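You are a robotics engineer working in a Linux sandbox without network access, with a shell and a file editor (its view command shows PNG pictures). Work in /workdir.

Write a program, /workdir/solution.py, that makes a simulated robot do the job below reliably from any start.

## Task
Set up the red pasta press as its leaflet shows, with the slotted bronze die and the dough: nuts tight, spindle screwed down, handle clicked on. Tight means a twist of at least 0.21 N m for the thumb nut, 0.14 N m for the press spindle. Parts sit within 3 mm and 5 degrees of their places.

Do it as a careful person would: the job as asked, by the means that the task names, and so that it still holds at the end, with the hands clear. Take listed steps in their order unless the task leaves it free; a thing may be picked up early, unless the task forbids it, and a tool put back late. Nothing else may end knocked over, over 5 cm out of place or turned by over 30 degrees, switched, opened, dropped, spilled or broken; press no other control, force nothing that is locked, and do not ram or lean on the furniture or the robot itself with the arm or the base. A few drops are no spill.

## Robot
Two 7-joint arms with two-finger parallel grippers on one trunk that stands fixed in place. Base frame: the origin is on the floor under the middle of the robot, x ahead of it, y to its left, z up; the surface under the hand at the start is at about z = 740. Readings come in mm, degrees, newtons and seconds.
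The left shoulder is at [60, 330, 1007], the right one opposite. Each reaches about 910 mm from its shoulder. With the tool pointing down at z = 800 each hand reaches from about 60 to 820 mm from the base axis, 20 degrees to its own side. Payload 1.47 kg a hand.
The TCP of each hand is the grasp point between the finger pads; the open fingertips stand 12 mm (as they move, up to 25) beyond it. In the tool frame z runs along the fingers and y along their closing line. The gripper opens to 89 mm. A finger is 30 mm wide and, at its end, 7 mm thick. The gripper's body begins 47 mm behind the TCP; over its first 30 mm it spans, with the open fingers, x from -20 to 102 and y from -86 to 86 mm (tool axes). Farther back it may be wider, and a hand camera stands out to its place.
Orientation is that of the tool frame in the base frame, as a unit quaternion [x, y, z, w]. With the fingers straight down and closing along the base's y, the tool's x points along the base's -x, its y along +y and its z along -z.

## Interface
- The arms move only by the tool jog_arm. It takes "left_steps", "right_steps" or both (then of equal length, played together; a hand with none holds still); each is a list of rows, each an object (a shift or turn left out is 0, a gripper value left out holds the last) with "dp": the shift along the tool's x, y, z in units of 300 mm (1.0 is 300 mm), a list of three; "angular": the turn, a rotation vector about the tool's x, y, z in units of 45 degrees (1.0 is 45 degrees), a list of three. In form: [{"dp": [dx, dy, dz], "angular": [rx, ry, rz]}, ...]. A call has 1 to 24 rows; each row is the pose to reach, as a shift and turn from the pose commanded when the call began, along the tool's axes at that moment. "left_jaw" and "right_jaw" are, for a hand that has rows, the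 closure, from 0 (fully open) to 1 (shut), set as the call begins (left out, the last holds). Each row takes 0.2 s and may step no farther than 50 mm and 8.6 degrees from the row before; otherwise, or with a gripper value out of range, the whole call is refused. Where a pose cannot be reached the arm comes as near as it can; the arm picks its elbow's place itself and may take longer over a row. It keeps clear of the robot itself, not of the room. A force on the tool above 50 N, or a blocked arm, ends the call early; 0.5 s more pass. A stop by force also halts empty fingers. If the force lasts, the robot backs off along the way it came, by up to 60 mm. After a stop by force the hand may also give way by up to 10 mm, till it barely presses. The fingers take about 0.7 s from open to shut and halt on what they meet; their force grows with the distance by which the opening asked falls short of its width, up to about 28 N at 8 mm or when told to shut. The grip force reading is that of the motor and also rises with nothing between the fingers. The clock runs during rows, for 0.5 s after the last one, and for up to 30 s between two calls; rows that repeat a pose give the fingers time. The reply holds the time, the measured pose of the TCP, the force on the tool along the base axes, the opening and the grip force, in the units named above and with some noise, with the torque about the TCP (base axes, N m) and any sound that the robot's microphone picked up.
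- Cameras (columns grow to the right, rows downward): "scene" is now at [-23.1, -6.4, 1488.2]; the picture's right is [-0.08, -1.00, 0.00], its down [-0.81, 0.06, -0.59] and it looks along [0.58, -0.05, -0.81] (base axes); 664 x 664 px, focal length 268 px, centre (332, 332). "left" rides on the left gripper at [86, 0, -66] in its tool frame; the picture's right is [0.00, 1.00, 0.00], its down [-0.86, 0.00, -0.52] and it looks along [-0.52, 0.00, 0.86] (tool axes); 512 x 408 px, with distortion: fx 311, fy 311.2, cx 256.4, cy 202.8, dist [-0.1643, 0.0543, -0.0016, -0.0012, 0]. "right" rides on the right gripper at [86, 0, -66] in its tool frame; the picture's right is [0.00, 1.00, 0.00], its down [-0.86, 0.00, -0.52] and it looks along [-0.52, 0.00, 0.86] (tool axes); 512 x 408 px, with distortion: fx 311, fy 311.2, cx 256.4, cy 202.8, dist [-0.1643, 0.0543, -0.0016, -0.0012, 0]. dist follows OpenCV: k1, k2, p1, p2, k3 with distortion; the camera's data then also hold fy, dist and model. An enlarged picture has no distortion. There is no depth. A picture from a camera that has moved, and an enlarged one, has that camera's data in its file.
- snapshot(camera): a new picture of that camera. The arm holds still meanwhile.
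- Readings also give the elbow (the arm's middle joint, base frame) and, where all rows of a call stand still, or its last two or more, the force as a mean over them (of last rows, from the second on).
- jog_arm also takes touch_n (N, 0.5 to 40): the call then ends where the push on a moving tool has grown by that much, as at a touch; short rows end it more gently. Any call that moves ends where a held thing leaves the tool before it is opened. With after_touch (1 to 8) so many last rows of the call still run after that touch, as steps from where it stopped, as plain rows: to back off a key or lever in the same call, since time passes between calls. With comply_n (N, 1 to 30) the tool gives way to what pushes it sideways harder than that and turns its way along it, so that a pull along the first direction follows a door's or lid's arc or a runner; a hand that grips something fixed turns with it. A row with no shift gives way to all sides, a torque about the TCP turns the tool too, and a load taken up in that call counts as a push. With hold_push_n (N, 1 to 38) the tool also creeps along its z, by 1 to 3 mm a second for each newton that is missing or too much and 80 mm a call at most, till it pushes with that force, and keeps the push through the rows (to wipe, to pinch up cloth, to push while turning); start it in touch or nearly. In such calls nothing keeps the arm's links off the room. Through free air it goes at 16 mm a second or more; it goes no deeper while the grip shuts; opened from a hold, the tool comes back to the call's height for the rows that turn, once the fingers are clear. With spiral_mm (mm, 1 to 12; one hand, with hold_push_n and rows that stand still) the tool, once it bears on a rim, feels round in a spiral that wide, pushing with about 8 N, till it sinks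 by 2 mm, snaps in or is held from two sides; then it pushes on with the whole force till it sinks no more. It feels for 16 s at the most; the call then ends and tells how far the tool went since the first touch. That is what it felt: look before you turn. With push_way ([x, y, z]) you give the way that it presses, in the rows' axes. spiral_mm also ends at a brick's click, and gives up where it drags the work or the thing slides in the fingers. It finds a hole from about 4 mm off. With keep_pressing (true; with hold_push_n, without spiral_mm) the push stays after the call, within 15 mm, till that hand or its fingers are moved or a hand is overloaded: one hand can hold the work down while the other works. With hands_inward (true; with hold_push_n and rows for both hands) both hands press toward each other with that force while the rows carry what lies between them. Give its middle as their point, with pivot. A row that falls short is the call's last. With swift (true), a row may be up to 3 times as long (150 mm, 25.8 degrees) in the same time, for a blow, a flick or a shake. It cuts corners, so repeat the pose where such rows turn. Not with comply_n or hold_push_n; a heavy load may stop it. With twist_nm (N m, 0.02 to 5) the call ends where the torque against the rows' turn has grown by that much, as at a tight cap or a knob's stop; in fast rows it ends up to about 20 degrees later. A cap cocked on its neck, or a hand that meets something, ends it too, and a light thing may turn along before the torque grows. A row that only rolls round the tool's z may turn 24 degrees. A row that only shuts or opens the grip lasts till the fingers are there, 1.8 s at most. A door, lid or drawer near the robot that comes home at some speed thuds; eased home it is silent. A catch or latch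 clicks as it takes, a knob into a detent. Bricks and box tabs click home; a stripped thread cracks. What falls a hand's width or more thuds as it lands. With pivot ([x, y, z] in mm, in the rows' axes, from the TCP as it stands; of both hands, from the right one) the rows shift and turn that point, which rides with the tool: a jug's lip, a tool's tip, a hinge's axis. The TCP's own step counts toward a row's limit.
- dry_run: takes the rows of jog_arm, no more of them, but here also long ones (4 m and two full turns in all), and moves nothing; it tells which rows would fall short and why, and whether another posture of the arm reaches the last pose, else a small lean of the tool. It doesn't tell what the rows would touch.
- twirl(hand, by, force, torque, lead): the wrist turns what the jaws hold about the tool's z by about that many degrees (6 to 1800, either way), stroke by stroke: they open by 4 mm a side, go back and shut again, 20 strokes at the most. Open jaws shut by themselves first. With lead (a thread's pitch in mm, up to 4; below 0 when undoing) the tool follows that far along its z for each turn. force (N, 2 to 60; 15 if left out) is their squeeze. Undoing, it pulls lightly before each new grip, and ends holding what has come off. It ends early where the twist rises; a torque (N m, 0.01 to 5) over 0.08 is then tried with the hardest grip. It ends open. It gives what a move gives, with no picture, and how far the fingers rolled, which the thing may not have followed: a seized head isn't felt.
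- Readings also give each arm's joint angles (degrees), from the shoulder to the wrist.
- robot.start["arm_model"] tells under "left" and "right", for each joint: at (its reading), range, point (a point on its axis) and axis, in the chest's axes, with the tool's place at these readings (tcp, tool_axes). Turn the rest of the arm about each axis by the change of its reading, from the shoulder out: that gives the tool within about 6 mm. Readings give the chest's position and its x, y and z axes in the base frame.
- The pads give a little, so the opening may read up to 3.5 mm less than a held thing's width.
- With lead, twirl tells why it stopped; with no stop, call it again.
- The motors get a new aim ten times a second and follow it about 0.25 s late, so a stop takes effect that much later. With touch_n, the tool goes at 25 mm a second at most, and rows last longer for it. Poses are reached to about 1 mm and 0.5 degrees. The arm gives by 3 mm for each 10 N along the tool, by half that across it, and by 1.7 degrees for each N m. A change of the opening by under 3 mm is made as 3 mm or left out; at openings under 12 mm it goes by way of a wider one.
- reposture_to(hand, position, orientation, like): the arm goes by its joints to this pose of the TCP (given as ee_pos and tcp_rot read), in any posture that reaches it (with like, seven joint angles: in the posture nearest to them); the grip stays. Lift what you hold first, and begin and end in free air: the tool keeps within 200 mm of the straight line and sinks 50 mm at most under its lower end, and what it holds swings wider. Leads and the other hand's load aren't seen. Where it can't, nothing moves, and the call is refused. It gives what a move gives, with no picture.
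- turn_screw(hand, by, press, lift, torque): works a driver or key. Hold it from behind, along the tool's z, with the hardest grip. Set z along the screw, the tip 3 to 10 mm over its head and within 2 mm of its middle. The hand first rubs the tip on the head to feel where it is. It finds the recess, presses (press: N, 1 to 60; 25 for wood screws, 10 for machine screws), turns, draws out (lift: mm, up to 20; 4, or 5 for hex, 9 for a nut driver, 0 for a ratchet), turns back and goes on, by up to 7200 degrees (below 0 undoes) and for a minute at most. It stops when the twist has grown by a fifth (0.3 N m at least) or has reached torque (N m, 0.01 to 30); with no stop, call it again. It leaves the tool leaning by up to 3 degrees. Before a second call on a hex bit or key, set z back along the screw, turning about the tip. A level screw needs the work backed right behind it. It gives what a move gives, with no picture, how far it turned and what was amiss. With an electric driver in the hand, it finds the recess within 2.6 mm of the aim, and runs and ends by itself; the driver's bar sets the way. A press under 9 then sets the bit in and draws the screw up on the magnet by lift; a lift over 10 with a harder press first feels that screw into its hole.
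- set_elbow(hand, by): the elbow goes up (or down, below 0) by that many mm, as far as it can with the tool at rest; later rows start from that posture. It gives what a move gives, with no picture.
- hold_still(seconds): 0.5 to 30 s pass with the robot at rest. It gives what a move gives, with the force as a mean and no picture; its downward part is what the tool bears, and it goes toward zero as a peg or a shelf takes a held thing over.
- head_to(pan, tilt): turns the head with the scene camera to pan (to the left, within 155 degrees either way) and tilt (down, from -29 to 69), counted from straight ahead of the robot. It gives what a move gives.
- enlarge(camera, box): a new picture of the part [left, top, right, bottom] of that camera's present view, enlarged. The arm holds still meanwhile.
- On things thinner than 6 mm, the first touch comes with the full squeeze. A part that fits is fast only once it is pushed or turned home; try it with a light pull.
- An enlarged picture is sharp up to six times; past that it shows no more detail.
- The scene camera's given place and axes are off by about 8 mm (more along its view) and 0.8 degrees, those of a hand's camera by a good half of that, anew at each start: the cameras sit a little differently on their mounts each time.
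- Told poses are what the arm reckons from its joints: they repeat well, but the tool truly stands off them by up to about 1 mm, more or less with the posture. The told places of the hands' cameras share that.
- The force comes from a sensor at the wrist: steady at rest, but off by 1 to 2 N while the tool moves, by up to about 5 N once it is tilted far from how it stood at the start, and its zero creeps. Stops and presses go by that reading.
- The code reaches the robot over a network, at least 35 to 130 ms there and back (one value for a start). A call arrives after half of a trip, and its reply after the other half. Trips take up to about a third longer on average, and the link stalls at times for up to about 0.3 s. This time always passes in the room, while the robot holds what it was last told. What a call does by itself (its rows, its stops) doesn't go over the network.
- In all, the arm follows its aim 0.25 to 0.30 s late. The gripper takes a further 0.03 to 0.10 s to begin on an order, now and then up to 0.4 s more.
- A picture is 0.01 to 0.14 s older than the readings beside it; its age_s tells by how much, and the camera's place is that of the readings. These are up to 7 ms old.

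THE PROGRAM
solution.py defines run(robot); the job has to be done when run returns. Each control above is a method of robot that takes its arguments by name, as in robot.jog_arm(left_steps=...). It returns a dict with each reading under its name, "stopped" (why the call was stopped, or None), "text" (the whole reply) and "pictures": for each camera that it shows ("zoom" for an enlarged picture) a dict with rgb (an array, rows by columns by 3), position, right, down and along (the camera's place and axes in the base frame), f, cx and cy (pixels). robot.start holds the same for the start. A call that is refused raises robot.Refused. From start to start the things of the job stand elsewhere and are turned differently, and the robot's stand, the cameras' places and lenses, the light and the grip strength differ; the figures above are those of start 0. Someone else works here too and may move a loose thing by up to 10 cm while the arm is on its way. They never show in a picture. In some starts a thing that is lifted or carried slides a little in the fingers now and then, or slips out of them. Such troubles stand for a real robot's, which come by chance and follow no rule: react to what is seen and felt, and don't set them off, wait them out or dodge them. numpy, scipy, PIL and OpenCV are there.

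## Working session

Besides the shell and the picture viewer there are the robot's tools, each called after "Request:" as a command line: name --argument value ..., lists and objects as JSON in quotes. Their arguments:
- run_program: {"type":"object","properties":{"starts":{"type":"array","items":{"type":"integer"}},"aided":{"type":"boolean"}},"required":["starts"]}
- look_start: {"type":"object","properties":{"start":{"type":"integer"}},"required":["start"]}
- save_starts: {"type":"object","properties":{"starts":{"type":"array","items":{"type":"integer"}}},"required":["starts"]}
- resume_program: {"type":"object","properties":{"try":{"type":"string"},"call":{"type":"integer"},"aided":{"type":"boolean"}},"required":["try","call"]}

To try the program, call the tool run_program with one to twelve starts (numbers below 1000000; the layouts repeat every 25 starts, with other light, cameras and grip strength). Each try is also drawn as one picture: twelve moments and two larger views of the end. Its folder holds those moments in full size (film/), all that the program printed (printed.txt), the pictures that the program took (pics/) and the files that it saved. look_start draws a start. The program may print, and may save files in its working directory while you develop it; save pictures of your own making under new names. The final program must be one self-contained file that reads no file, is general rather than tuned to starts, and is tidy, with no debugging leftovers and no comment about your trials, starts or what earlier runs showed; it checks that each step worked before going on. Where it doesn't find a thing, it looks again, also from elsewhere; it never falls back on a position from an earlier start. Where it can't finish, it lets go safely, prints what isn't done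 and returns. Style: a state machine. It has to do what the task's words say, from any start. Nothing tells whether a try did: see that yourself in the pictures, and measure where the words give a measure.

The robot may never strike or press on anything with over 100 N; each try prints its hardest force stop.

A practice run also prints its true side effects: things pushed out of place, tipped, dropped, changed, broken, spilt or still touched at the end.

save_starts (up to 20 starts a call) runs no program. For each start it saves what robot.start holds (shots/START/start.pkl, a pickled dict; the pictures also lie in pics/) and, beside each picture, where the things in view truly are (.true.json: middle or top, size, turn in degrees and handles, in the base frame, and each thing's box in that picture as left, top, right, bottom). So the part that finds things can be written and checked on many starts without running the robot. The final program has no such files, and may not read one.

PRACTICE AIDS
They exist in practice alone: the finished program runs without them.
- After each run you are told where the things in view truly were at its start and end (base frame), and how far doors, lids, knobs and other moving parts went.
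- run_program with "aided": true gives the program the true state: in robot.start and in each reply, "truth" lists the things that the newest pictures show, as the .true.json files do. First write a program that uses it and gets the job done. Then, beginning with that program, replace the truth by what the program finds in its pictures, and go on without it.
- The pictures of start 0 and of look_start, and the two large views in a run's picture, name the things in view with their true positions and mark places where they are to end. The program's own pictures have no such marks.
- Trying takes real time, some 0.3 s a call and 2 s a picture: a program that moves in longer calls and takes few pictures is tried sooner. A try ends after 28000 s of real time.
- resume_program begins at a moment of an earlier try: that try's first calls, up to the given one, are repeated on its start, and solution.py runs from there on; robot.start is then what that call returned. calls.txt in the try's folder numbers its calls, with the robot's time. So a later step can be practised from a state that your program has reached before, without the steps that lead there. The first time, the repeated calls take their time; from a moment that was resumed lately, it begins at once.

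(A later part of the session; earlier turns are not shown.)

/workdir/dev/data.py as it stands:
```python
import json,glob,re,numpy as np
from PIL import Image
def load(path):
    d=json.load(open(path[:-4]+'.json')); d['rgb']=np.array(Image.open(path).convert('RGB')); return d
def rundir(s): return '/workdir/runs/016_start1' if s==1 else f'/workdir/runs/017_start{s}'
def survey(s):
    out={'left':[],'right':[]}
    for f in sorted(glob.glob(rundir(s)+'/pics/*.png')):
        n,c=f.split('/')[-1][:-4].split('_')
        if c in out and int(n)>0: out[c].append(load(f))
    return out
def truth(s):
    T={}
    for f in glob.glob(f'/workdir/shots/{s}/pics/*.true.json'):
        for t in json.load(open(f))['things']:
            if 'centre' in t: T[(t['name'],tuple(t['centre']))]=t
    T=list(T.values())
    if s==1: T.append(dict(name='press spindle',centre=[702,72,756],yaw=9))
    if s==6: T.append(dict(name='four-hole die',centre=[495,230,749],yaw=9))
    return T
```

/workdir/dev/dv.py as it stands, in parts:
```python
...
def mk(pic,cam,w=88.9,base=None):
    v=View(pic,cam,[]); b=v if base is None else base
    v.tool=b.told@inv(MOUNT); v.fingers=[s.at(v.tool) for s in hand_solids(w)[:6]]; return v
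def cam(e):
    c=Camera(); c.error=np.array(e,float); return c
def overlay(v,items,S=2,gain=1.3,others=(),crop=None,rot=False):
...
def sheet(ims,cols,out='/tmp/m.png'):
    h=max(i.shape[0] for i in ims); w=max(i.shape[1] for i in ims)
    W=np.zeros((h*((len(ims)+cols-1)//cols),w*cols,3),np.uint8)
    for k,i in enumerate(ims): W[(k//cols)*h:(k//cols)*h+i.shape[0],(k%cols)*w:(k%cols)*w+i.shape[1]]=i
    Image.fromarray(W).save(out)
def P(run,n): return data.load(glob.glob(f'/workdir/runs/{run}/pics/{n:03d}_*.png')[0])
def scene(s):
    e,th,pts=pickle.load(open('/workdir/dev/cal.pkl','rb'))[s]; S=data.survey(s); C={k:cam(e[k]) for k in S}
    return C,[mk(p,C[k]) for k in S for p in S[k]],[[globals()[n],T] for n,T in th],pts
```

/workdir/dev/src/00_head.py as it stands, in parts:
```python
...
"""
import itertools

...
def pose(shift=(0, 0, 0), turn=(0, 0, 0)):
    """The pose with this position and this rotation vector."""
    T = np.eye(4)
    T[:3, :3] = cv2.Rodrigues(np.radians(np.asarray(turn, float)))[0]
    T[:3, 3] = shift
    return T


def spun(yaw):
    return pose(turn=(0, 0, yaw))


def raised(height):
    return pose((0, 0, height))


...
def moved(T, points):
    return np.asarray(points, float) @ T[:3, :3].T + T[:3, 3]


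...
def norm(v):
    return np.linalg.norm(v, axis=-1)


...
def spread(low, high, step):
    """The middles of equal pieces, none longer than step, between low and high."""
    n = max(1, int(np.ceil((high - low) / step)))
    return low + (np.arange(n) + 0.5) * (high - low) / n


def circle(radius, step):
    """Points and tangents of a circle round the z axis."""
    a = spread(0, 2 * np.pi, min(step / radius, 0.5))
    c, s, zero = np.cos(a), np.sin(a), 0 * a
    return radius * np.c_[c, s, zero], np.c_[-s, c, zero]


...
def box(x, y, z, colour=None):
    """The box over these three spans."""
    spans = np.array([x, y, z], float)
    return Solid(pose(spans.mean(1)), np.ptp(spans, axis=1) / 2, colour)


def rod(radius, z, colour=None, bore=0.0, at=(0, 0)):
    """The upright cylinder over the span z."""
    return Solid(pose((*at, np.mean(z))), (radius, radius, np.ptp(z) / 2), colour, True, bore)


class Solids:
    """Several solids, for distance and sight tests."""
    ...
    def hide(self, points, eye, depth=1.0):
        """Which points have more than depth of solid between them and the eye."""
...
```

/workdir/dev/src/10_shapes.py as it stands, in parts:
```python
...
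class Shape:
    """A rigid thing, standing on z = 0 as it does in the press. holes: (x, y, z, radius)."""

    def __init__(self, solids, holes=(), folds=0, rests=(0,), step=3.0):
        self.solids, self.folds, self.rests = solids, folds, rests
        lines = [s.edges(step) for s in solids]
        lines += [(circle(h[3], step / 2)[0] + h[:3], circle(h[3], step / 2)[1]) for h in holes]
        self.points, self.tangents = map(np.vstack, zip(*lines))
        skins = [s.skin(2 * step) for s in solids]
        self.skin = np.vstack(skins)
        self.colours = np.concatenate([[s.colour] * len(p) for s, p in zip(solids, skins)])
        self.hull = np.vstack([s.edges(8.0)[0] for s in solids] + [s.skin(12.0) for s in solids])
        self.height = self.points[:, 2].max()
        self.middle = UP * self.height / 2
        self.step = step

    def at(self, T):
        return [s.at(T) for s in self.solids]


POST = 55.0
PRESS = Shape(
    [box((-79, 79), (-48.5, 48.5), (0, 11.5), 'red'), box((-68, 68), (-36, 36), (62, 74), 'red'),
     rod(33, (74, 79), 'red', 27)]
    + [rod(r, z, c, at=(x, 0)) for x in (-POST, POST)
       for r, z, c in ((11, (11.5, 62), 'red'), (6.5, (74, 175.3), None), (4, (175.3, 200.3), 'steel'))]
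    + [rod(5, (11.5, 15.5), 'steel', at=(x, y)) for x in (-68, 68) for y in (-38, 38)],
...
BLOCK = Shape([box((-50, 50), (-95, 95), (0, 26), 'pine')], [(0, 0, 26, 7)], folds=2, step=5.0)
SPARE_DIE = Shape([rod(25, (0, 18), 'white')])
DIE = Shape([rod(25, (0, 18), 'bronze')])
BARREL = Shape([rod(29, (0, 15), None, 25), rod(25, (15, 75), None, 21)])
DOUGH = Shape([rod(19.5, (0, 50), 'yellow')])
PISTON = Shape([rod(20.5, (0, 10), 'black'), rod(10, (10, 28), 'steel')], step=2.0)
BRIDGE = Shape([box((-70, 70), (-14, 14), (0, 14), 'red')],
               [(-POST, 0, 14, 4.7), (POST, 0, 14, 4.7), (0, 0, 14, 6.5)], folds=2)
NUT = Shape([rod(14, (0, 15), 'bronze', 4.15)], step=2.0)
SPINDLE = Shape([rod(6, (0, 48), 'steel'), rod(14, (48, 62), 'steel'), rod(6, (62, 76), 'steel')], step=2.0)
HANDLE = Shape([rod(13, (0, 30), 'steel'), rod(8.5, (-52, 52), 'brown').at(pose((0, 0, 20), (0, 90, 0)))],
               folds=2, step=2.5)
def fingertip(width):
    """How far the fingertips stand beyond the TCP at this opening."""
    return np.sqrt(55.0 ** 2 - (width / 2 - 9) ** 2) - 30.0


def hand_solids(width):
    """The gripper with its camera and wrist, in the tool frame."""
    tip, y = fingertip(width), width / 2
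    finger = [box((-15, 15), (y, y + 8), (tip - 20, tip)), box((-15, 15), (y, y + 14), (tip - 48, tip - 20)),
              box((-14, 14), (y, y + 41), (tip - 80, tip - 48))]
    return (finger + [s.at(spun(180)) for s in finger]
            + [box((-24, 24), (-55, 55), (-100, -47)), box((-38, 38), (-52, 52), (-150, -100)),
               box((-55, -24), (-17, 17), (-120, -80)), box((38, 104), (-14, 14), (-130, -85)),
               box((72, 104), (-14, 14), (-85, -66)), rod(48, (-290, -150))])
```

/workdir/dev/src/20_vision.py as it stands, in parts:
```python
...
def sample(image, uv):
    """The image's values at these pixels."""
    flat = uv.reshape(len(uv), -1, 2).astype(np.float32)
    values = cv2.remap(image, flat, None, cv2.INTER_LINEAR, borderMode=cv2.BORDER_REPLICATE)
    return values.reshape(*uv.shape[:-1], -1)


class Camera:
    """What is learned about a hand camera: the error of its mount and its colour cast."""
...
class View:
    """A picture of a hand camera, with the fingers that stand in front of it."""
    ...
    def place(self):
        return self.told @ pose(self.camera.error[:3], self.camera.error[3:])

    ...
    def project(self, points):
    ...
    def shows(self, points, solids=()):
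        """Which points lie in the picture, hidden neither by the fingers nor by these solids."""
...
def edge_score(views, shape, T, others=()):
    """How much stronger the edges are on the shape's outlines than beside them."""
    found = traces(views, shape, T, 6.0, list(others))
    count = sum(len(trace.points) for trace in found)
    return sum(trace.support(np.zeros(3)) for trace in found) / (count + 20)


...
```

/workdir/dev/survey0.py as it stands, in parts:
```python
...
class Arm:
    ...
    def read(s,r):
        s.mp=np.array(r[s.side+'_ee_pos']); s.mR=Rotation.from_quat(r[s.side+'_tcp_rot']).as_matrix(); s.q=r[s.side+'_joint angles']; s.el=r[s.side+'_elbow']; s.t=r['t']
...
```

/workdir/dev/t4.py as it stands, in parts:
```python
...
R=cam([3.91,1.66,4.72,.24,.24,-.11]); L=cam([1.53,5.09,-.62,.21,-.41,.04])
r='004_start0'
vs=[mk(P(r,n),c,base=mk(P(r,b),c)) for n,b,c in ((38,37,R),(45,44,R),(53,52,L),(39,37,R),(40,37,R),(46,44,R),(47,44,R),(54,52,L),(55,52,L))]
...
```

```bash
cd /workdir/dev; python3 - <<'E'
s=open('src/10_shapes.py').read()
s=s.replace('''    """A rigid thing, standing on z = 0 as it does in the press. holes: (x, y, z, radius)."""

    def __init__(self, solids, holes=(), folds=0, rests=(0,), step=3.0):
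        self.solids, self.folds, self.rests = solids, folds, rests
''','''    """A rigid thing, standing on z = 0 as it does in the press.

    holes: (x, y, z, radius) of further rims. folds: its symmetry round z, 0 for a turned part.
    tilts: the turns about x in which it can rest, the usual one first.
    """

    def __init__(self, solids, holes=(), folds=0, tilts=(0,), step=3.0):
        self.solids, self.folds, self.tilts = solids, folds, tilts
''')
s=s.replace('''        return [s.at(T) for s in self.solids]

''','''        return [s.at(T) for s in self.solids]

    def resting(self, tilt):
        """Its pose at this tilt on the plane z = 0, with its middle over the origin."""
        T = pose(turn=(tilt, 0, 0)) @ pose(-self.middle)
        return raised(-moved(T, self.points)[:, 2].min()) @ T

''')
s=s.replace("rod(6, (62, 76), 'steel')], step=2.0)","rod(6, (62, 76), 'steel')],\n                tilts=(80.5,), step=2.0)")
open('src/10_shapes.py','w').write(s)
E
cat > src/30_search.py <<'E'
# ---------------------------------------------------------------- finding things

# Mean and spread of log red/green, log blue/green and log red, relative to the wooden top.
COLOURS = {
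    'red': ((0.95, 0.27, -0.2), (0.35, 0.25, 0.7)),
    'bronze': ((0.12, -0.75, 0.15), (0.2, 0.28, 0.5)),
    'yellow': ((-0.17, -0.25, 0.35), (0.1, 0.17, 0.45)),
    'pine': ((-0.07, -0.14, 0.3), (0.09, 0.14, 0.35)),
    'steel': ((-0.32, 0.4, 0.2), (0.14, 0.15, 0.7)),
    'white': ((-0.3, 0.35, 0.55), (0.12, 0.15, 0.35)),
    'black': ((-0.2, 0.33, -1.3), (0.17, 0.2, 0.55)),
    'brown': ((0.08, 0.15, -0.8), (0.2, 0.2, 0.45)),
}


def likeness(tones, colour):
    """How well these tones fit a colour, from 0 to 1."""
    mean, doubt = np.float32(COLOURS[colour])
    features = tones @ np.float32([[1, 0, 1], [-1, -1, 0], [0, 1, 0]])
    return np.exp(-0.5 * np.sum(((features - mean) / doubt) ** 2, -1))


def colour_score(views, shape, T, others=()):
    """How well the colours inside the shape's outline fit it, from 0 to 1."""
    known = np.isin(shape.colours, list(COLOURS))
    if not known.any():
        return 0.5
    points, colours = moved(T, shape.skin[known]), shape.colours[known]
    total, count = 0.0, 5
    for view in views:
        seen = view.shows(points, shape.at(T) + list(others))
        for colour in set(colours[seen]):
            uv = view.project(points[seen & (colours == colour)])
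            total += likeness(sample(view.tones(), uv) - view.camera.cast, colour).sum()
            count += len(uv)
    return total / count


def match(views, shape, T, others=()):
    """How well the views agree with the shape at this pose."""
    return edge_score(views, shape, T, others) + 0.4 * colour_score(views, shape, T, others)


class Atlas:
    """The views laid over each other on level planes. What is at a plane's height comes out sharp."""

    CELL, LEVEL, COARSE = 2.0, 3.0, 5

    def __init__(self, views, solids=(), low=(280, -440), high=(860, 440)):
        self.views, self.solids, self.low = views, list(solids), np.array(low, float)
        self.knots = np.int32(np.subtract(high, low) / self.CELL / self.COARSE)
        self.size = self.knots * self.COARSE
        self.levels = {}

    def places(self):
        return self.low + self.CELL * np.moveaxis(np.indices(self.size), 0, -1)

    def level(self, z):
        """Maps of the edges' directions, of their strength and of each colour, at height z."""
        z = TABLE + self.LEVEL * round((z - TABLE) / self.LEVEL)
        if z not in self.levels:
            cells = (np.indices(self.knots).reshape(2, -1).T + 0.5) * self.COARSE - 0.5
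            knots = np.c_[self.low + self.CELL * cells, np.full(len(cells), z)]
            total, count = 0.0, 0.5
            for view in self.views:
                coarse = np.c_[view.project(knots), view.shows(knots, self.solids)].reshape(*self.knots, 3)
                fine = cv2.resize(coarse.astype(np.float32), self.size[::-1].tolist())
                tones = sample(view.tones(1.0), fine[..., :2]) - view.camera.cast
                dx, dy = (cv2.Sobel(tones, -1, *order, scale=1 / 8) for order in ((0, 1), (1, 0)))
                xx, yy, xy = (cv2.transform(a * b, np.ones((1, 3))) for a, b in ((dx, dx), (dy, dy), (dx, dy)))
                edges = np.dstack([xx - yy, 2 * xy, xx + yy]) / (xx + yy + 0.01)[..., None]
                weight = fine[..., 2:] ** 2
                total, count = total + weight * np.dstack([edges, tones]), count + weight
            mean = total / count
            maps = {colour: likeness(total[..., 3:] / (count - 0.499), colour) for colour in COLOURS}
            self.levels[z] = {'cos': mean[..., 0].copy(), 'sin': mean[..., 1].copy(), 'busy': mean[..., 2], **maps}
        return self.levels[z]

    def scores(self, shape, T):
        """For each cell, how well the shape fits if T is shifted there."""
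        eye = T[:3, 3] + 1000 * UP
        flanks = [s.flanks(moved(inv(T), eye), shape.step) for s in shape.solids]
        points = moved(T, np.vstack([shape.points] + [f[0] for f in flanks]))
        tangents = np.vstack([shape.tangents] + [f[1] for f in flanks]) @ T[:3, :3].T
        body = Solids(shape.at(T))
        level = np.flatnonzero(~body.hide(points, eye) & (np.abs(tangents[:, 2]) < 0.5))
        level = level[::1 + len(level) // 80]
        angles = 2 * np.arctan2(tangents[level, 1], tangents[level, 0])
        terms = [(p, name, -w / len(level)) for name, weights in (('cos', np.cos(angles)), ('sin', np.sin(angles)))
                 for p, w in zip(points[level], weights) if abs(w) > 0.2]
        skin = moved(T, shape.skin)
        top = np.flatnonzero(~body.hide(skin, eye) & np.isin(shape.colours, list(COLOURS)))
        top = top[::1 + len(top) // 25]
        terms += [(skin[k], shape.colours[k], 0.5 / len(top)) for k in top]
        pad = 60
        total = np.zeros(self.size + 2 * pad, np.float32)
        for point, name, weight in terms:
            i, j = pad - np.rint(point[:2] / self.CELL).astype(int)
            total[i:i + self.size[0], j:j + self.size[1]] += np.float32(weight) * self.level(point[2])[name]
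        return total[pad:-pad, pad:-pad]

    def candidates(self, shape, tilt, floor, allowed, count=5):
        """The likeliest poses of the shape, resting at this tilt on a floor, in the allowed cells."""
        rest = shape.resting(tilt)
        span = 360 if tilt % 180 else 360 / shape.folds if shape.folds else 1
        step = np.degrees(4.0 / norm(moved(rest, shape.points)[:, :2]).max())
        poses = [raised(floor) @ spun(yaw) @ rest for yaw in spread(0, span, step)]
        best, which = np.full(self.size, -1.0), np.zeros(self.size, int)
        for k, T in enumerate(poses):
            score = self.scores(shape, T)
            which[score > best] = k
            best = np.maximum(best, score)
        best[~allowed] = -1
        peaks = np.argwhere((best == maximum_filter(best, 9)) & allowed)
        peaks = sorted(peaks, key=lambda cell: -best[tuple(cell)])[:count]
        return [pose((*(self.low + self.CELL * cell), 0)) @ poses[which[tuple(cell)]] for cell in peaks]


E
cat > t7.py <<'E'
from dv import *
for s in map(int,sys.argv[1:]):
    C,vs,th,pts=scene(s); t0=time.time()
    G=np.c_[np.mgrid[330:760:15,-150:250:15].reshape(2,-1).T]; G=np.c_[G,np.full(len(G),740.)]
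    for c in C.values(): c.cast=np.median(np.vstack([sample(v.tones(),v.project(G[v.shows(G)])) for v in vs if v.camera is c]),0)
    th.append([SPINDLE,pose([t for t in data.truth(s) if 'spindle' in t['name']][0]['centre'])@raised(-38)])
    A=Atlas(vs); others=[]; line=''
    for name in 'PRESS BLOCK SPARE_DIE DIE BARREL DOUGH PISTON BRIDGE NUT HANDLE SPINDLE'.split():
        sh=globals()[name]; res=[]
        for rank,T in enumerate(A.candidates(sh,sh.tilts[0],766 if name in('NUT','HANDLE') else 740,np.ones(A.size,bool),3 if name in('PRESS','BLOCK') else 5)):
            T=fit(vs,sh,T,(3,3,0,0,0,3),others)
            d=min(norm(moved(T,sh.middle)[:2]-moved(t[1],sh.middle)[:2]) for t in th if t[0] is sh)
            res.append((d<4,rank,edge_score(vs,sh,T,others),colour_score(vs,sh,T,others),T))
        g=[r for r in res if r[0]]; b=max([r for r in res if not r[0]],key=lambda r:r[2]+.4*r[3])
        line+=f' {name[:4]}'+''.join('#%d %.2f/%.2f'%r[1:4] for r in g[:2 if name=='NUT' else 1])+('' if g else ' MISS')+'(%.2f/%.2f)'%b[2:4]
        if name=='PRESS': others=PRESS.at(g[0][4]); A=Atlas(vs,others)
    print(s,line.replace('0.','.'),'%.0fs'%(time.time()-t0),flush=True)
E
export OMP_NUM_THREADS=1; (python3 t7.py 0 1 2 3 4 5 > /tmp/a.txt 2>&1 &  python3 t7.py 6 7 8 9 10 11 12 > /tmp/b.txt 2>&1; wait); cat /tmp/a.txt /tmp/b.txt
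```

```text
0  PRES#0 .23/.59(.04/.33) BLOC#0 .27/.31(.15/.30) SPAR#0 .31/.53(.02/.62) DIE#0 .25/.43(.31/.00) BARR#0 .13/.50(.05/.50) DOUG#0 .21/.37(.01/.36) PIST#0 .28/.42(.04/.27) BRID#0 .27/.46(.07/.54) NUT#0 .23/.49#1 .23/.46(.02/.49) HAND#0 .22/.34(.03/.33) SPIN#0 .17/.53(.06/.51) 23s
1  PRES#0 .19/.61(.03/.39) BLOC#0 .26/.29(.14/.27) SPAR#0 .34/.52(.05/.46) DIE#0 .21/.49(.34/.00) BARR#0 .15/.50(.07/.50) DOUG#0 .20/.41(.01/.56) PIST#0 .25/.41(.05/.32) BRID#0 .26/.51(.08/.58) NUT#0 .24/.48#1 .23/.46(.02/.57) HAND#0 .20/.36(.03/.36) SPIN MISS(.06/.64) 24s
2  PRES#0 .24/.51(.04/.29) BLOC#0 .29/.40(.17/.40) SPAR#0 .33/.45(.04/.71) DIE#1 .27/.25(.33/.00) BARR#0 .16/.50(.06/.50) DOUG#0 .18/.40(.02/.15) PIST#0 .28/.42(.06/.30) BRID#0 .30/.20(.11/.45) NUT#0 .23/.43#1 .23/.35(.00/.31) HAND#0 .23/.40(.04/.35) SPIN#0 .15/.43(.05/.58) 22s
3  PRES#0 .23/.58(.04/.41) BLOC#0 .29/.31(.18/.31) SPAR#0 .36/.55(.25/.00) DIE#0 .25/.44(.36/.00) BARR#0 .16/.50(.06/.50) DOUG#0 .23/.32(.04/.13) PIST#0 .28/.47(.05/.41) BRID#0 .26/.45(.07/.56) NUT#0 .26/.50#1 .24/.45(.02/.55) HAND#0 .21/.42(.06/.34) SPIN#0 .18/.60(.07/.57) 23s
4  PRES#0 .19/.55(.01/.18) BLOC#0 .27/.27(.15/.26) SPAR#0 .30/.55(.04/.62) DIE#0 .21/.44(.30/.00) BARR#0 .12/.50(.05/.50) DOUG#0 .21/.41(.03/.19) PIST#0 .25/.45(.02/.30) BRID#0 .24/.57(.04/.55) NUT#0 .20/.44#1 .21/.41(.01/.50) HAND#0 .21/.37(.03/.32) SPIN#0 .19/.56(.07/.75) 21s
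5  PRES#0 .25/.53(.04/.32) BLOC#0 .28/.31(.15/.32) SPAR#0 .36/.46(.26/.03) DIE#0 .26/.39(.36/.00) BARR#0 .16/.50(.05/.50) DOUG#0 .22/.50(.04/.23) PIST#0 .28/.42(.05/.36) BRID#0 .31/.45(.10/.53) NUT#0 .25/.45#1 .24/.42(.04/.42) HAND#0 .24/.34(.05/.23) SPIN#0 .18/.38(.02/.54) 22s
6  PRES#0 .18/.54(.01/.16) BLOC#0 .27/.44(.15/.44) SPAR#0 .27/.57(.03/.74) DIE#0 .19/.39(.27/.00) BARR#0 .09/.50(.04/.50) DOUG#0 .21/.46(.03/.28) PIST#0 .22/.42(.04/.40) BRID#0 .24/.45(.05/.48) NUT#0 .21/.50#1 .20/.47(.03/.42) HAND#0 .21/.41(.02/.31) SPIN#0 .18/.56(.08/.74) 23s
7  PRES#0 .21/.49(.03/.31) BLOC#0 .24/.09(.13/.12) SPAR#0 .36/.40(.25/.00) DIE#0 .25/.39(.36/.00) BARR#0 .15/.50(.05/.50) DOUG#0 .23/.34(.01/.27) PIST#0 .27/.31(.03/.22) BRID#0 .27/.44(.11/.59) NUT#0 .22/.31#1 .21/.32(.03/.46) HAND#0 .20/.22(.03/.32) SPIN#0 .12/.39(.08/.57) 24s
8  PRES#0 .17/.61(.00/.19) BLOC#0 .25/.46(.14/.47) SPAR#0 .27/.61(.01/.83) DIE#0 .23/.42(.27/.00) BARR#0 .08/.50(.06/.50) DOUG#0 .23/.49(.01/.46) PIST#0 .24/.52(.06/.39) BRID#0 .23/.34(.03/.61) NUT#0 .20/.50#1 .19/.45(.03/.46) HAND#0 .20/.30(.01/.28) SPIN#0 .15/.44(.09/.69) 22s
9  PRES#0 .24/.58(.04/.34) BLOC#0 .30/.42(.16/.41) SPAR#0 .35/.45(.04/.63) DIE#0 .23/.43(.35/.00) BARR#0 .19/.50(.06/.50) DOUG#0 .21/.43(.01/.53) PIST#0 .27/.43(.04/.38) BRID#0 .29/.32(.07/.58) NUT#0 .25/.47#1 .24/.43(.02/.55) HAND#0 .23/.39(.04/.27) SPIN MISS(.07/.64) 22s
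10  PRES#0 .18/.62(.03/.36) BLOC#0 .25/.26(.15/.24) SPAR#0 .30/.57(.21/.00) DIE#0 .21/.51(.30/.00) BARR#0 .10/.50(.06/.50) DOUG#0 .20/.31(.04/.34) PIST#0 .23/.47(.04/.38) BRID#0 .23/.48(.05/.52) NUT#0 .20/.46#1 .20/.40(.01/.59) HAND#0 .19/.32(.05/.31) SPIN#0 .22/.61(.07/.70) 21s
11  PRES#0 .23/.53(-.00/.19) BLOC#0 .31/.31(.19/.31) SPAR#0 .35/.52(.02/.73) DIE#0 .24/.38(.35/.00) BARR#0 .18/.50(.06/.50) DOUG#0 .24/.32(.03/.26) PIST#0 .29/.45(.06/.29) BRID#0 .29/.39(.08/.54) NUT#0 .23/.47#1 .23/.42(.04/.49) HAND#0 .24/.43(.03/.25) SPIN#0 .17/.51(.07/.69) 22s
12  PRES#0 .19/.51(.04/.37) BLOC#0 .25/.13(.14/.12) SPAR#0 .35/.34(.21/.00) DIE#0 .21/.39(.35/.00) BARR#0 .11/.50(.05/.50) DOUG#0 .22/.26(.04/.25) PIST#0 .23/.33(.05/.26) BRID#0 .24/.62(.11/.38) NUT#0 .21/.41#1 .21/.35(-.01/.51) HAND#0 .18/.35(.06/.32) SPIN#0 .14/.35(.07/.64) 23s
```

```bash
cd /workdir/dev; python3 - <<'E'
s=open('dv.py').read()
s=s.replace("    return C,[mk(p,C[k]) for k in S for p in S[k]],","""    vs=[mk(p,C[k]) for k in S for p in S[k]]; G=np.mgrid[330:760:15,-150:250:15].reshape(2,-1).T; G=np.c_[G,np.full(len(G),740.)]
    for c in C.values(): c.cast=np.median(np.vstack([sample(v.tones(),v.project(G[v.shows(G)])) for v in vs if v.camera is c]),0)
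    return C,vs,""")
open('dv.py','w').write(s)
E
cat > t8.py <<'E'
from dv import *
ims=[]
for s,c in ((9,(550,-196,752)),(1,(702,72,756))):
    C,vs,th,pts=scene(s); others=[x for sh,T in th for x in sh.at(T)]
    A=Atlas(vs,PRESS.at(th[0][1])); best=None
    for tilt in (80.5,92):
      for T in A.candidates(SPINDLE,tilt,740,np.ones(A.size,bool),12):
        T0=T; T=fit(vs,SPINDLE,T,(3,3,2,4,4,4),others); m=moved(T,SPINDLE.middle); e=edge_score(vs,SPINDLE,T,others)
        if norm(m-c)<30 or e>.07: print(s,tilt,moved(T0,SPINDLE.middle),m,T[:3,2],'%.2f %.2f'%(e,colour_score(vs,SPINDLE,T,others)))
        if norm(m-c)<30 and (best is None or e>best[0]): best=(e,T)
    k=[v for v in vs if v.shows(np.array([c],float)+(0,0,14),others)[0]]
    ims+=[overlay(v,[(SPINDLE,best[1])] if best else [],S=4,gain=1,crop=(np.array(c,float),150),others=others) for v in k[:5]]
sheet(ims,5)
E
python3 t8.py
```

```text
9 80.5 [776.   -16.   752.17] [777.83 -18.21 747.01] [-0.03  0.99  0.12] 0.08 0.53
9 80.5 [778.   226.   752.17] [776.84 224.9  753.51] [-0.03  0.98  0.19] 0.07 0.57
9 80.5 [776.    72.   752.17] [777.72  71.71 748.19] [-0.04 -0.99  0.11] 0.08 0.62
9 80.5 [ 548.   -196.    752.17] [ 548.66 -195.65  752.63] [-0.8   0.58  0.12] 0.16 0.55
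9 80.5 [776.   -30.   752.17] [774.63 -34.21 750.48] [ 0.04  1.   -0.01] 0.09 0.40
9 80.5 [788.   398.   752.17] [787.96 399.59 747.7 ] [-0.03  0.99  0.14] 0.09 0.71
9 80.5 [788.   380.   752.17] [787.87 383.28 747.93] [-0.05  0.98  0.17] 0.08 0.62
9 80.5 [ 572.   -210.    752.17] [ 569.14 -208.32  747.73] [ 0.94 -0.29  0.17] 0.02 0.64
9 92 [ 552.   -196.    754.79] [ 549.78 -195.09  753.82] [-0.83  0.55  0.07] 0.14 0.53
9 92 [774.    72.   754.79] [777.76  75.91 748.  ] [-0.   -1.   -0.01] 0.08 0.59
9 92 [786.   382.   754.79] [787.94 383.02 747.31] [-0.01  1.    0.03] 0.07 0.66
9 92 [774.   -18.   754.79] [773.59 -20.1  751.3 ] [ 0.  1. -0.] 0.08 0.47
1 80.5 [778.   -10.   752.17] [777.15  -8.4  752.6 ] [-0.01  0.99  0.1 ] 0.08 0.56
1 80.5 [778.   -24.   752.17] [777.95 -28.16 749.46] [0.02 1.   0.02] 0.11 0.45
1 80.5 [786.   380.   752.17] [786.09 381.24 751.55] [-0.04  0.97  0.23] 0.07 0.60
1 80.5 [704.    68.   752.17] [701.33  71.1  754.78] [ 0.42 -0.91 -0.05] 0.19 0.40
1 92 [702.    70.   754.79] [701.25  71.2  754.88] [ 0.42 -0.91 -0.07] 0.19 0.41
1 92 [776.   -12.   754.79] [778.14 -14.03 749.44] [0.02 1.   0.  ] 0.11 0.53
1 92 [778.    76.   754.79] [779.02  81.16 751.01] [-0.   -1.   -0.05] 0.08 0.63
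1 92 [786.   384.   754.79] [786.47 382.03 749.26] [0.   1.   0.04] 0.07 0.64
```

View /tmp/m.png

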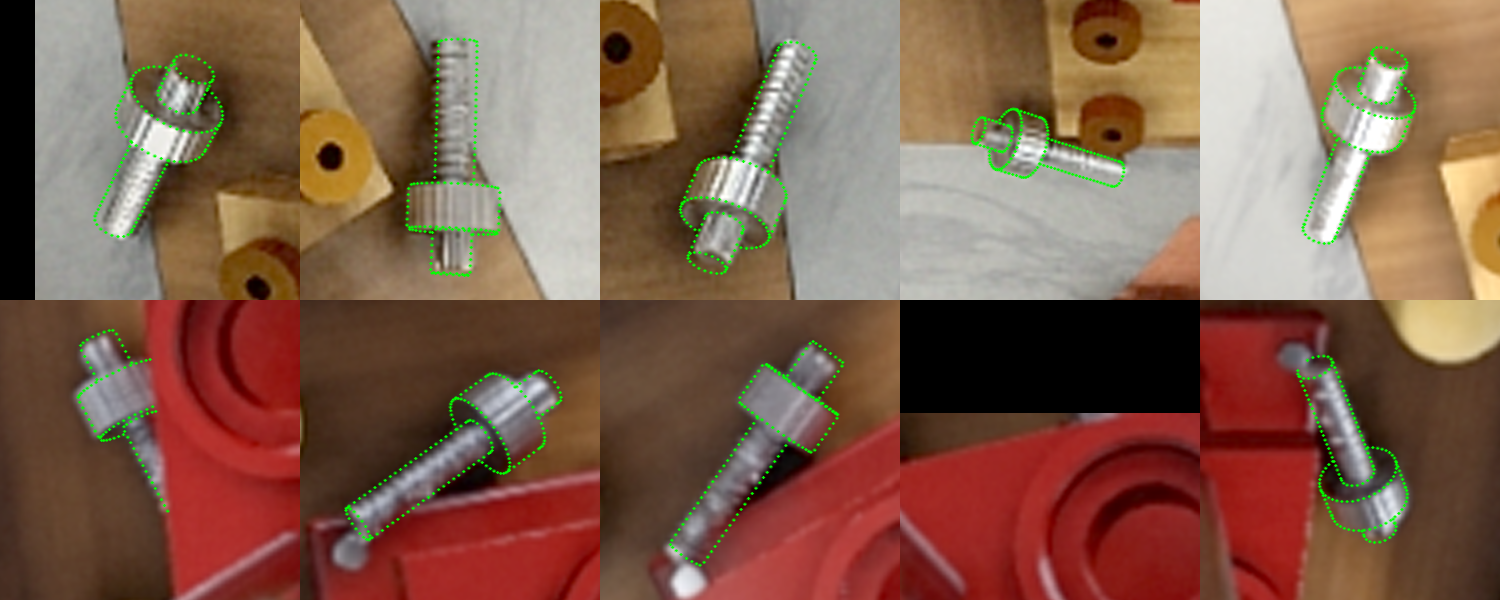

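```bash
cd /workdir; ls runs/005_start0/pics/*.png | tr '\n' ' ' | sed 's#runs/005_start0/pics/##g'; echo; cat runs/005_start0/printed.txt | cut -c1-150 | head -30; sed -n '/^def run/,$p' runs/005_start0/solution.py
```

```text
000_left.png 000_right.png 000_scene.png 006_scene.png 007_zoom.png 010_scene.png 011_zoom.png 014_scene.png 015_zoom.png 018_scene.png 019_zoom.png 022_scene.png 023_zoom.png 026_scene.png 027_zoom.png 030_scene.png 031_zoom.png 
l t 2.4 p [ 330.7  329.  1100.4] f [-0.4  0.   0.4] tq [-0.01 -0.06  0.  ] w 88.9 0.1 q [  38  -45  -22  128  -16   94 -160] go err [ 0.7 -1.   0.4] [
r t 5.5 p [ 340.5  -70.1 1150.7] f [ 0.1  0.  -0.1] tq [0.01 0.02 0.  ] w 88.9 0.1 q [  56    3  -29   85   23  117 -137] go err [ 0.5 -0.1  0.7] [0.0
r t 9.8 p [ 339.5  -70.4 1150.3] f [0.  0.1 0. ] tq [-0.01  0.    0.01] w 88.9 0.0 q [ 56   2 -28  86  22 117 -47] go err [-0.5 -0.4  0.3] [ 0.12 -0.0
r t 14.1 p [ 339.9  -70.1 1150.8] f [0.3 0.3 0. ] tq [-0.03  0.04  0.03] w 88.9 0.0 q [ 55   3 -27  85  22 117  44] go err [-0.1 -0.1  0.8] [-0.25  0.
r t 17.2 p [ 340.   -70.  1150.8] f [ 0.2  0.5 -0.2] tq [-0.05  0.05  0.04] w 61.9 0.1 q [ 55   3 -27  85  22 117  43] go err [0.  0.  0.8] [-0.19  0.
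r t 20.4 p [ 340.   -70.  1150.8] f [0.1 0.3 0. ] tq [-0.04  0.02  0.03] w 50.2 0.1 q [ 55   3 -27  85  22 117  43] go err [0.  0.  0.8] [-0.19  0.05 
r t 23.5 p [ 340.   -70.  1150.8] f [ 0.   0.4 -0.2] tq [-0.05  0.02  0.04] w 28.1 0.0 q [ 55   3 -27  85  22 117  43] go err [0.  0.  0.8] [-0.19  0.
r t 26.6 p [ 340.   -70.  1150.8] f [ 0.2  0.5 -0.2] tq [-0.06  0.05  0.04] w 12.2 0.1 q [ 55   3 -27  85  22 117  43] go err [0.  0.  0.8] [-0.19  0.
{'stopped': None, 'text': "right hand would fall short: row 2, 3 (row 2: the arm would meet the robot's body; short by 349.0 mm and 0.0 degrees; anoth
{'stopped': None, 'text': 'every row is in reach', 'every row is in reach': '', 'pictures': {}}
def run(robot):
    L=Arm(robot,'left'); R=Arm(robot,'right')
    L.go([330,330,1100])
    robot.head_to(pan=-10,tilt=35)
    out=[]
    def shot():
        rep=robot.hold_still(seconds=0.6); R.read(rep)
        pic=robot.snapshot(camera='scene')['pictures']['scene']
        z=zoom_at(robot,'scene',pic,R.mp-70*R.mR[:,2],115)['pictures']['zoom']
        out.append((z,R.mp,R.mR,R.w))
    B=Rz(-10)@Ry(32)
    R.go([340,-70,1150],B@down(0)); shot()
    R.go([340,-70,1150],B@down(-90)); shot()
    R.go([340,-70,1150],B@down(-180)); shot()
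    for w in (62,50,28,12):
        R.go(jaw=1-w/89,hold=4); shot()
    pickle.dump(out,open('grip.pkl','wb'))
    r=robot.dry_run(right_steps=[{'dp':[0,0,1.0]},{'dp':[0,2,1.0]},{'dp':[0,3,1.0]}]); print(r)
    r=robot.dry_run(right_steps=[{'dp':[0,0,0.1]}]); print(r)
```

```bash
cd /workdir/dev; cat > t9.py <<'E'
from dv import *
G=pickle.load(open('/workdir/runs/005_start0/grip.pkl','rb')); ims=[]
for k in (1,2,3,4,5,6):
    z,p,R,w=G[k]; v=View(z,Camera(),[]); T=np.eye(4); T[:3,:3]=R; T[:3,3]=p
    # rectify onto the tool's plane that faces the camera
    a=np.arange(-105,105,.4); b=np.arange(-160,40,.4); B,A=np.meshgrid(b,a,indexing='ij')
    Q=np.stack([A,0*A,B],-1) if k==1 else np.stack([0*A,A,B],-1)
    im=sample(v.rgb,v.project(moved(T,Q))); im=(255*(im/255.)**.55).astype(np.uint8).copy()
    if k==2:
        pass
    for s in hand_solids(w):
        c=s.place[:3,3]; i=0 if k==1 else 1
        cv2.rectangle(im,(int((c[i]-s.half[i]+105)/.4),int((c[2]-s.half[2]+160)/.4)),(int((c[i]+s.half[i]+105)/.4),int((c[2]+s.half[2]+160)/.4)),(0,255,0),1)
    ims.append(im)
sheet(ims,3)
E
python3 t9.py
```

```text
(no output)
```

View /tmp/m.png

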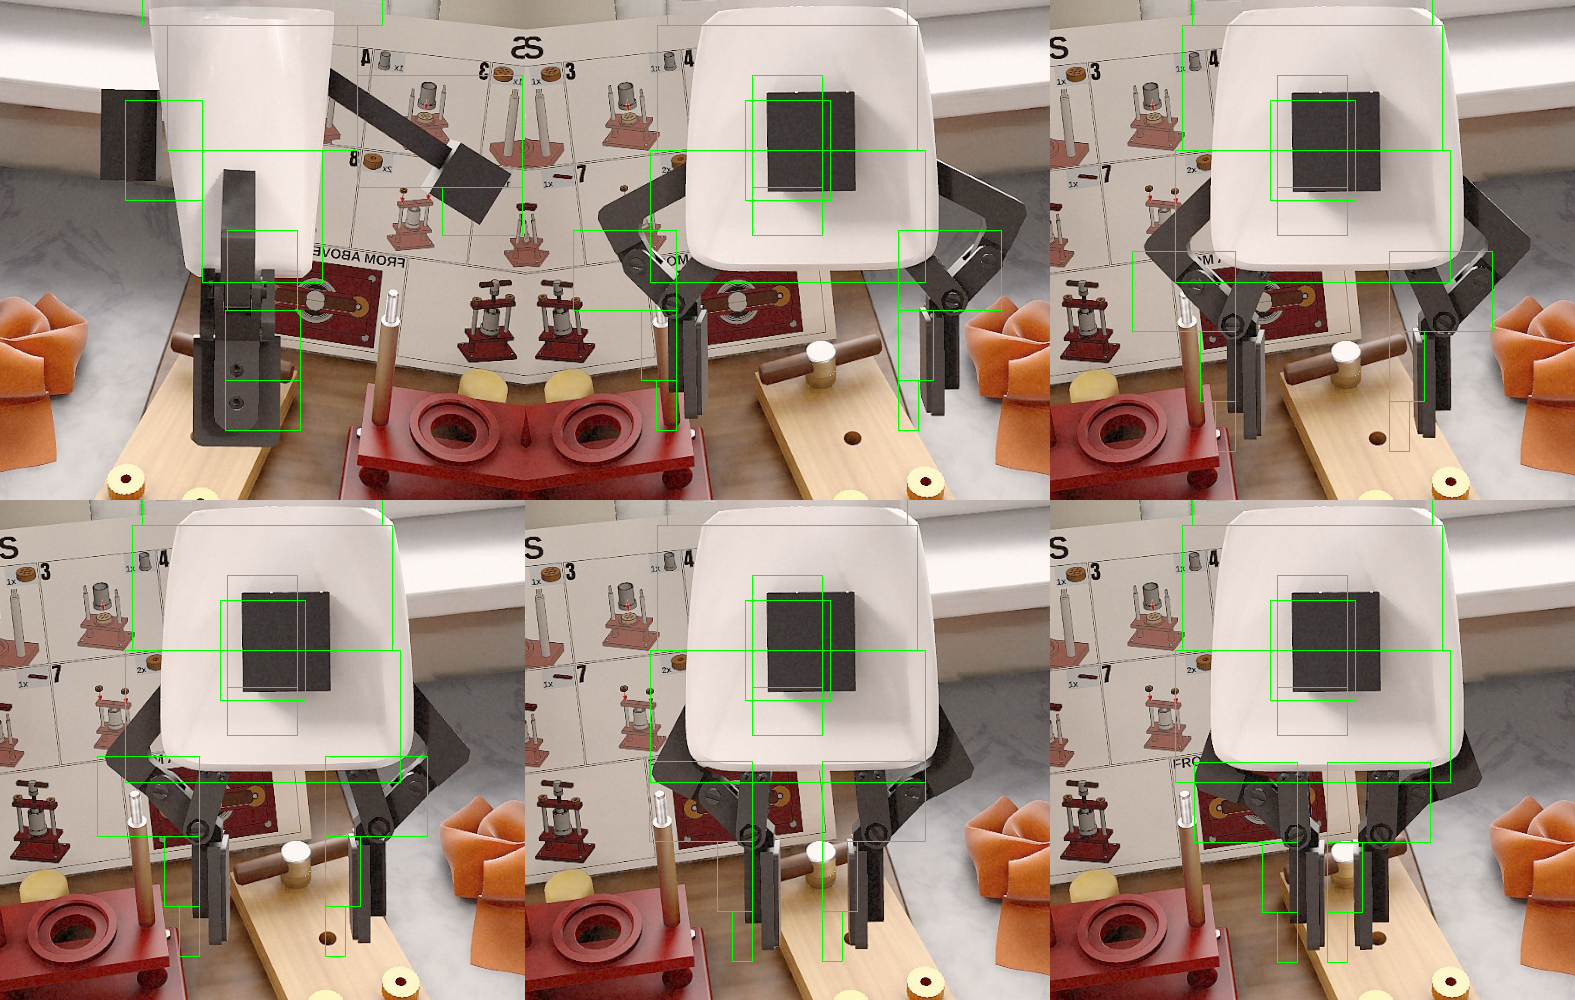

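```bash
cd /workdir/dev; python3 - <<'E'
s=open('src/10_shapes.py').read()
a=s.index("def hand_solids")
s=s[:a]+'''def finger_solids(width):
    """Both fingers with their links, in the tool frame."""
    tip = pose((0, width / 2, fingertip(width)))
    link = tip @ pose((0, 8, -45), (44, 0, 0))
    finger = [box((-15, 15), (0, 7), (-42, 0)).at(tip), box((-10, 10), (7, 14), (-42, -10)).at(tip),
              box((-14, 14), (-9, 9), (-28, 3)).at(link), box((-7, 7), (-12, 12), (-50, -28)).at(link)]
    return finger + [s.at(spun(180)) for s in finger]


PALM = [box((-25, 25), (-50, 50), (-80, -47)), box((-32, 32), (-56, 56), (-115, -80)),
        box((-38, 38), (-48, 48), (-150, -115)), box((-58, -32), (-17, 17), (-120, -79)),
        box((-66, 13), (-14, 14), (-14, 14)).at(pose((91, 0, -84), (0, -32, 0)))]
WRIST = [rod(50, (-295, -150))]


@functools.lru_cache(maxsize=None)
def hand_points(width):
    """Points over the hand's skin at this opening, in the tool frame."""
    fine = [s.edges(7.0)[0] for s in finger_solids(width)] + [s.skin(11.0) for s in finger_solids(width)]
    coarse = [s.edges(11.0)[0] for s in PALM] + [s.skin(16.0) for s in PALM]
    return np.vstack(fine + coarse + [s.skin(25.0) for s in WRIST])


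'''
open('src/10_shapes.py','w').write(s)
s=open('src/00_head.py').read().replace("import itertools","import functools\nimport itertools"); open('src/00_head.py','w').write(s)
s=open('dv.py').read().replace("hand_solids(w)[:6]","finger_solids(w)"); open('dv.py','w').write(s)
E
cat > t10.py <<'E'
from dv import *
print(len(hand_points(50)))
ims=[]
for s in (4,5,3):
    C,vs,th,pts=scene(s); A=Atlas(vs,PRESS.at(th[0][1]))
    b=A.level(740)['busy']; b2=A.level(755)['busy']
    im=np.dstack([np.clip(np.maximum(b,b2)*500,0,255)]*3).astype(np.uint8)[::-1,::-1]
    im=cv2.resize(im,None,fx=1.3,fy=1.3); ims.append(im)
    im=np.zeros((380,572,3),np.uint8)
    for p in pts: cv2.circle(im,(int((p[0]-450)*1),int(350-(p[2]-740))),1,(255,255,255) if p[1]<th[0][1][1,3]+230 else (255,80,80),-1) if np.abs(p).max()<3000 else 0
    ims.append(im)
sheet(ims[::2]+ims[1::2],3)
E
python3 t10.py
```

```text
1538
```

View /tmp/m.png

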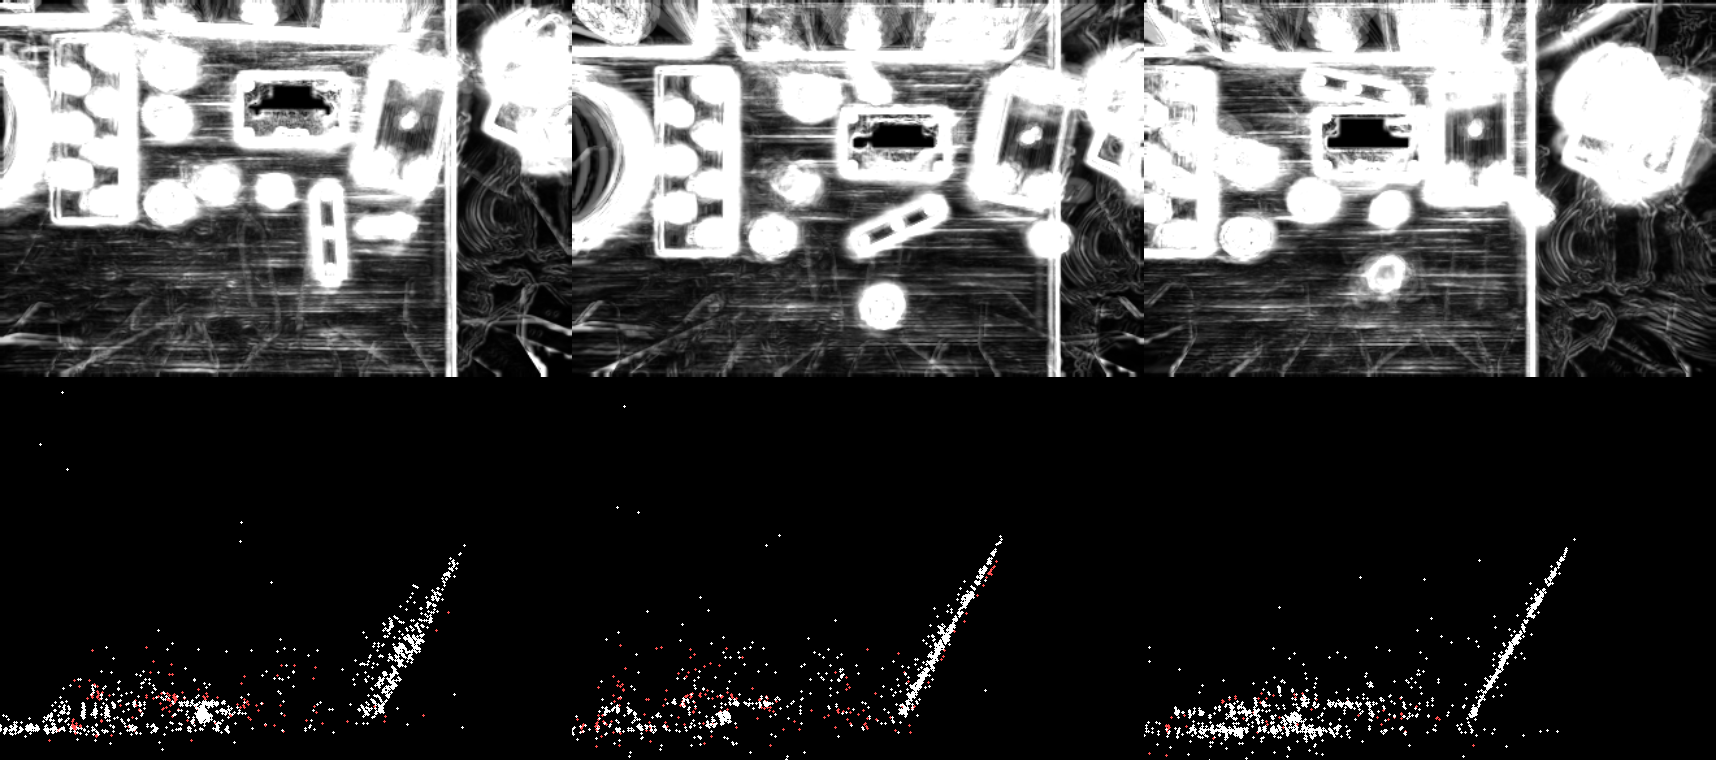

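```bash
cd /workdir/dev; python3 - <<'E'
s=open('src/10_shapes.py').read()
s=s.replace("T = pose(turn=(tilt, 0, 0)) @ pose(-self.middle)","T = pose(turn=(0, tilt, 0)) @ pose(-self.middle)").replace("turns about x in which","turns about y in which")
open('src/10_shapes.py','w').write(s)
E
cat > t11.py <<'E'
from dv import *
R=cam([3.44,2.24,1.98,.16,.2,-.15]); L=cam([1.08,5.82,-3.03,.31,-.25,-.03]); r='004_start0'
Z=lambda n,b,c: mk(P(r,n),c,base=mk(P(r,b),c))
ims=[]
C,vs,th,pts=scene(0); A=Atlas(vs); Ts=fit(vs,SPINDLE,A.candidates(SPINDLE,80.5,740,norm(A.places()-(476,-170))<20,1)[0],(3,3,0,0,0,3))
for sh,T,v in ((DIE,pose((588.7,171.7,740)),[Z(60,59,L)]),(BARREL,pose((672,192,740)),[Z(61,59,L)]),(PISTON,pose((475.6,146.6,740)),[Z(62,59,L)]),(DOUGH,pose((716,64,740)),[Z(38,37,R),Z(53,52,L)]),
   (NUT,pose((564.6,-137,766)),[Z(19,18,R),Z(26,25,R)]),(HANDLE,pose((708,-141,766),(0,0,-80)),[Z(20,18,R),Z(27,25,R)]),(SPINDLE,Ts,[Z(6,5,R),Z(10,9,R),Z(15,14,R)]),(BRIDGE,pose((375.5,-6,740),(0,0,24)),[Z(33,32,R)])):
    o=PRESS.at(th[0][1]); T2=fit(v,sh,T,(3,3,0,0,0,3),o); print(T2[:3,3]-T[:3,3],['%.2f/%.2f'%(edge_score([x],sh,T2,o),colour_score([x],sh,T2,o)) for x in v])
    ims+=[overlay(x,[(sh,T2)],S=1.2,others=o,crop=(moved(T2,sh.middle),215),rot=True,gain=1) for x in v[:2]]
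sheet(ims,4)
E
python3 t11.py
```

```text
[-0.65 -0.31 -0.  ] ['0.36/0.00']
[ 0.83 -0.6  -0.  ] ['0.22/0.50']
[ 0.54 -1.32 -0.  ] ['0.38/0.00']
[-2.67 -1.14 -0.  ] ['0.25/0.00', '0.08/0.00']
[ 0.25 -0.17  0.  ] ['0.32/0.00', '0.37/0.00']
[ 0.89 -0.59  0.  ] ['0.28/0.00', '0.22/0.00']
[ 1.68 -0.05 -0.  ] ['0.18/0.00', '0.22/0.00', '0.20/0.00']
[ 0.21 -0.47  0.  ] ['0.37/0.00']
```

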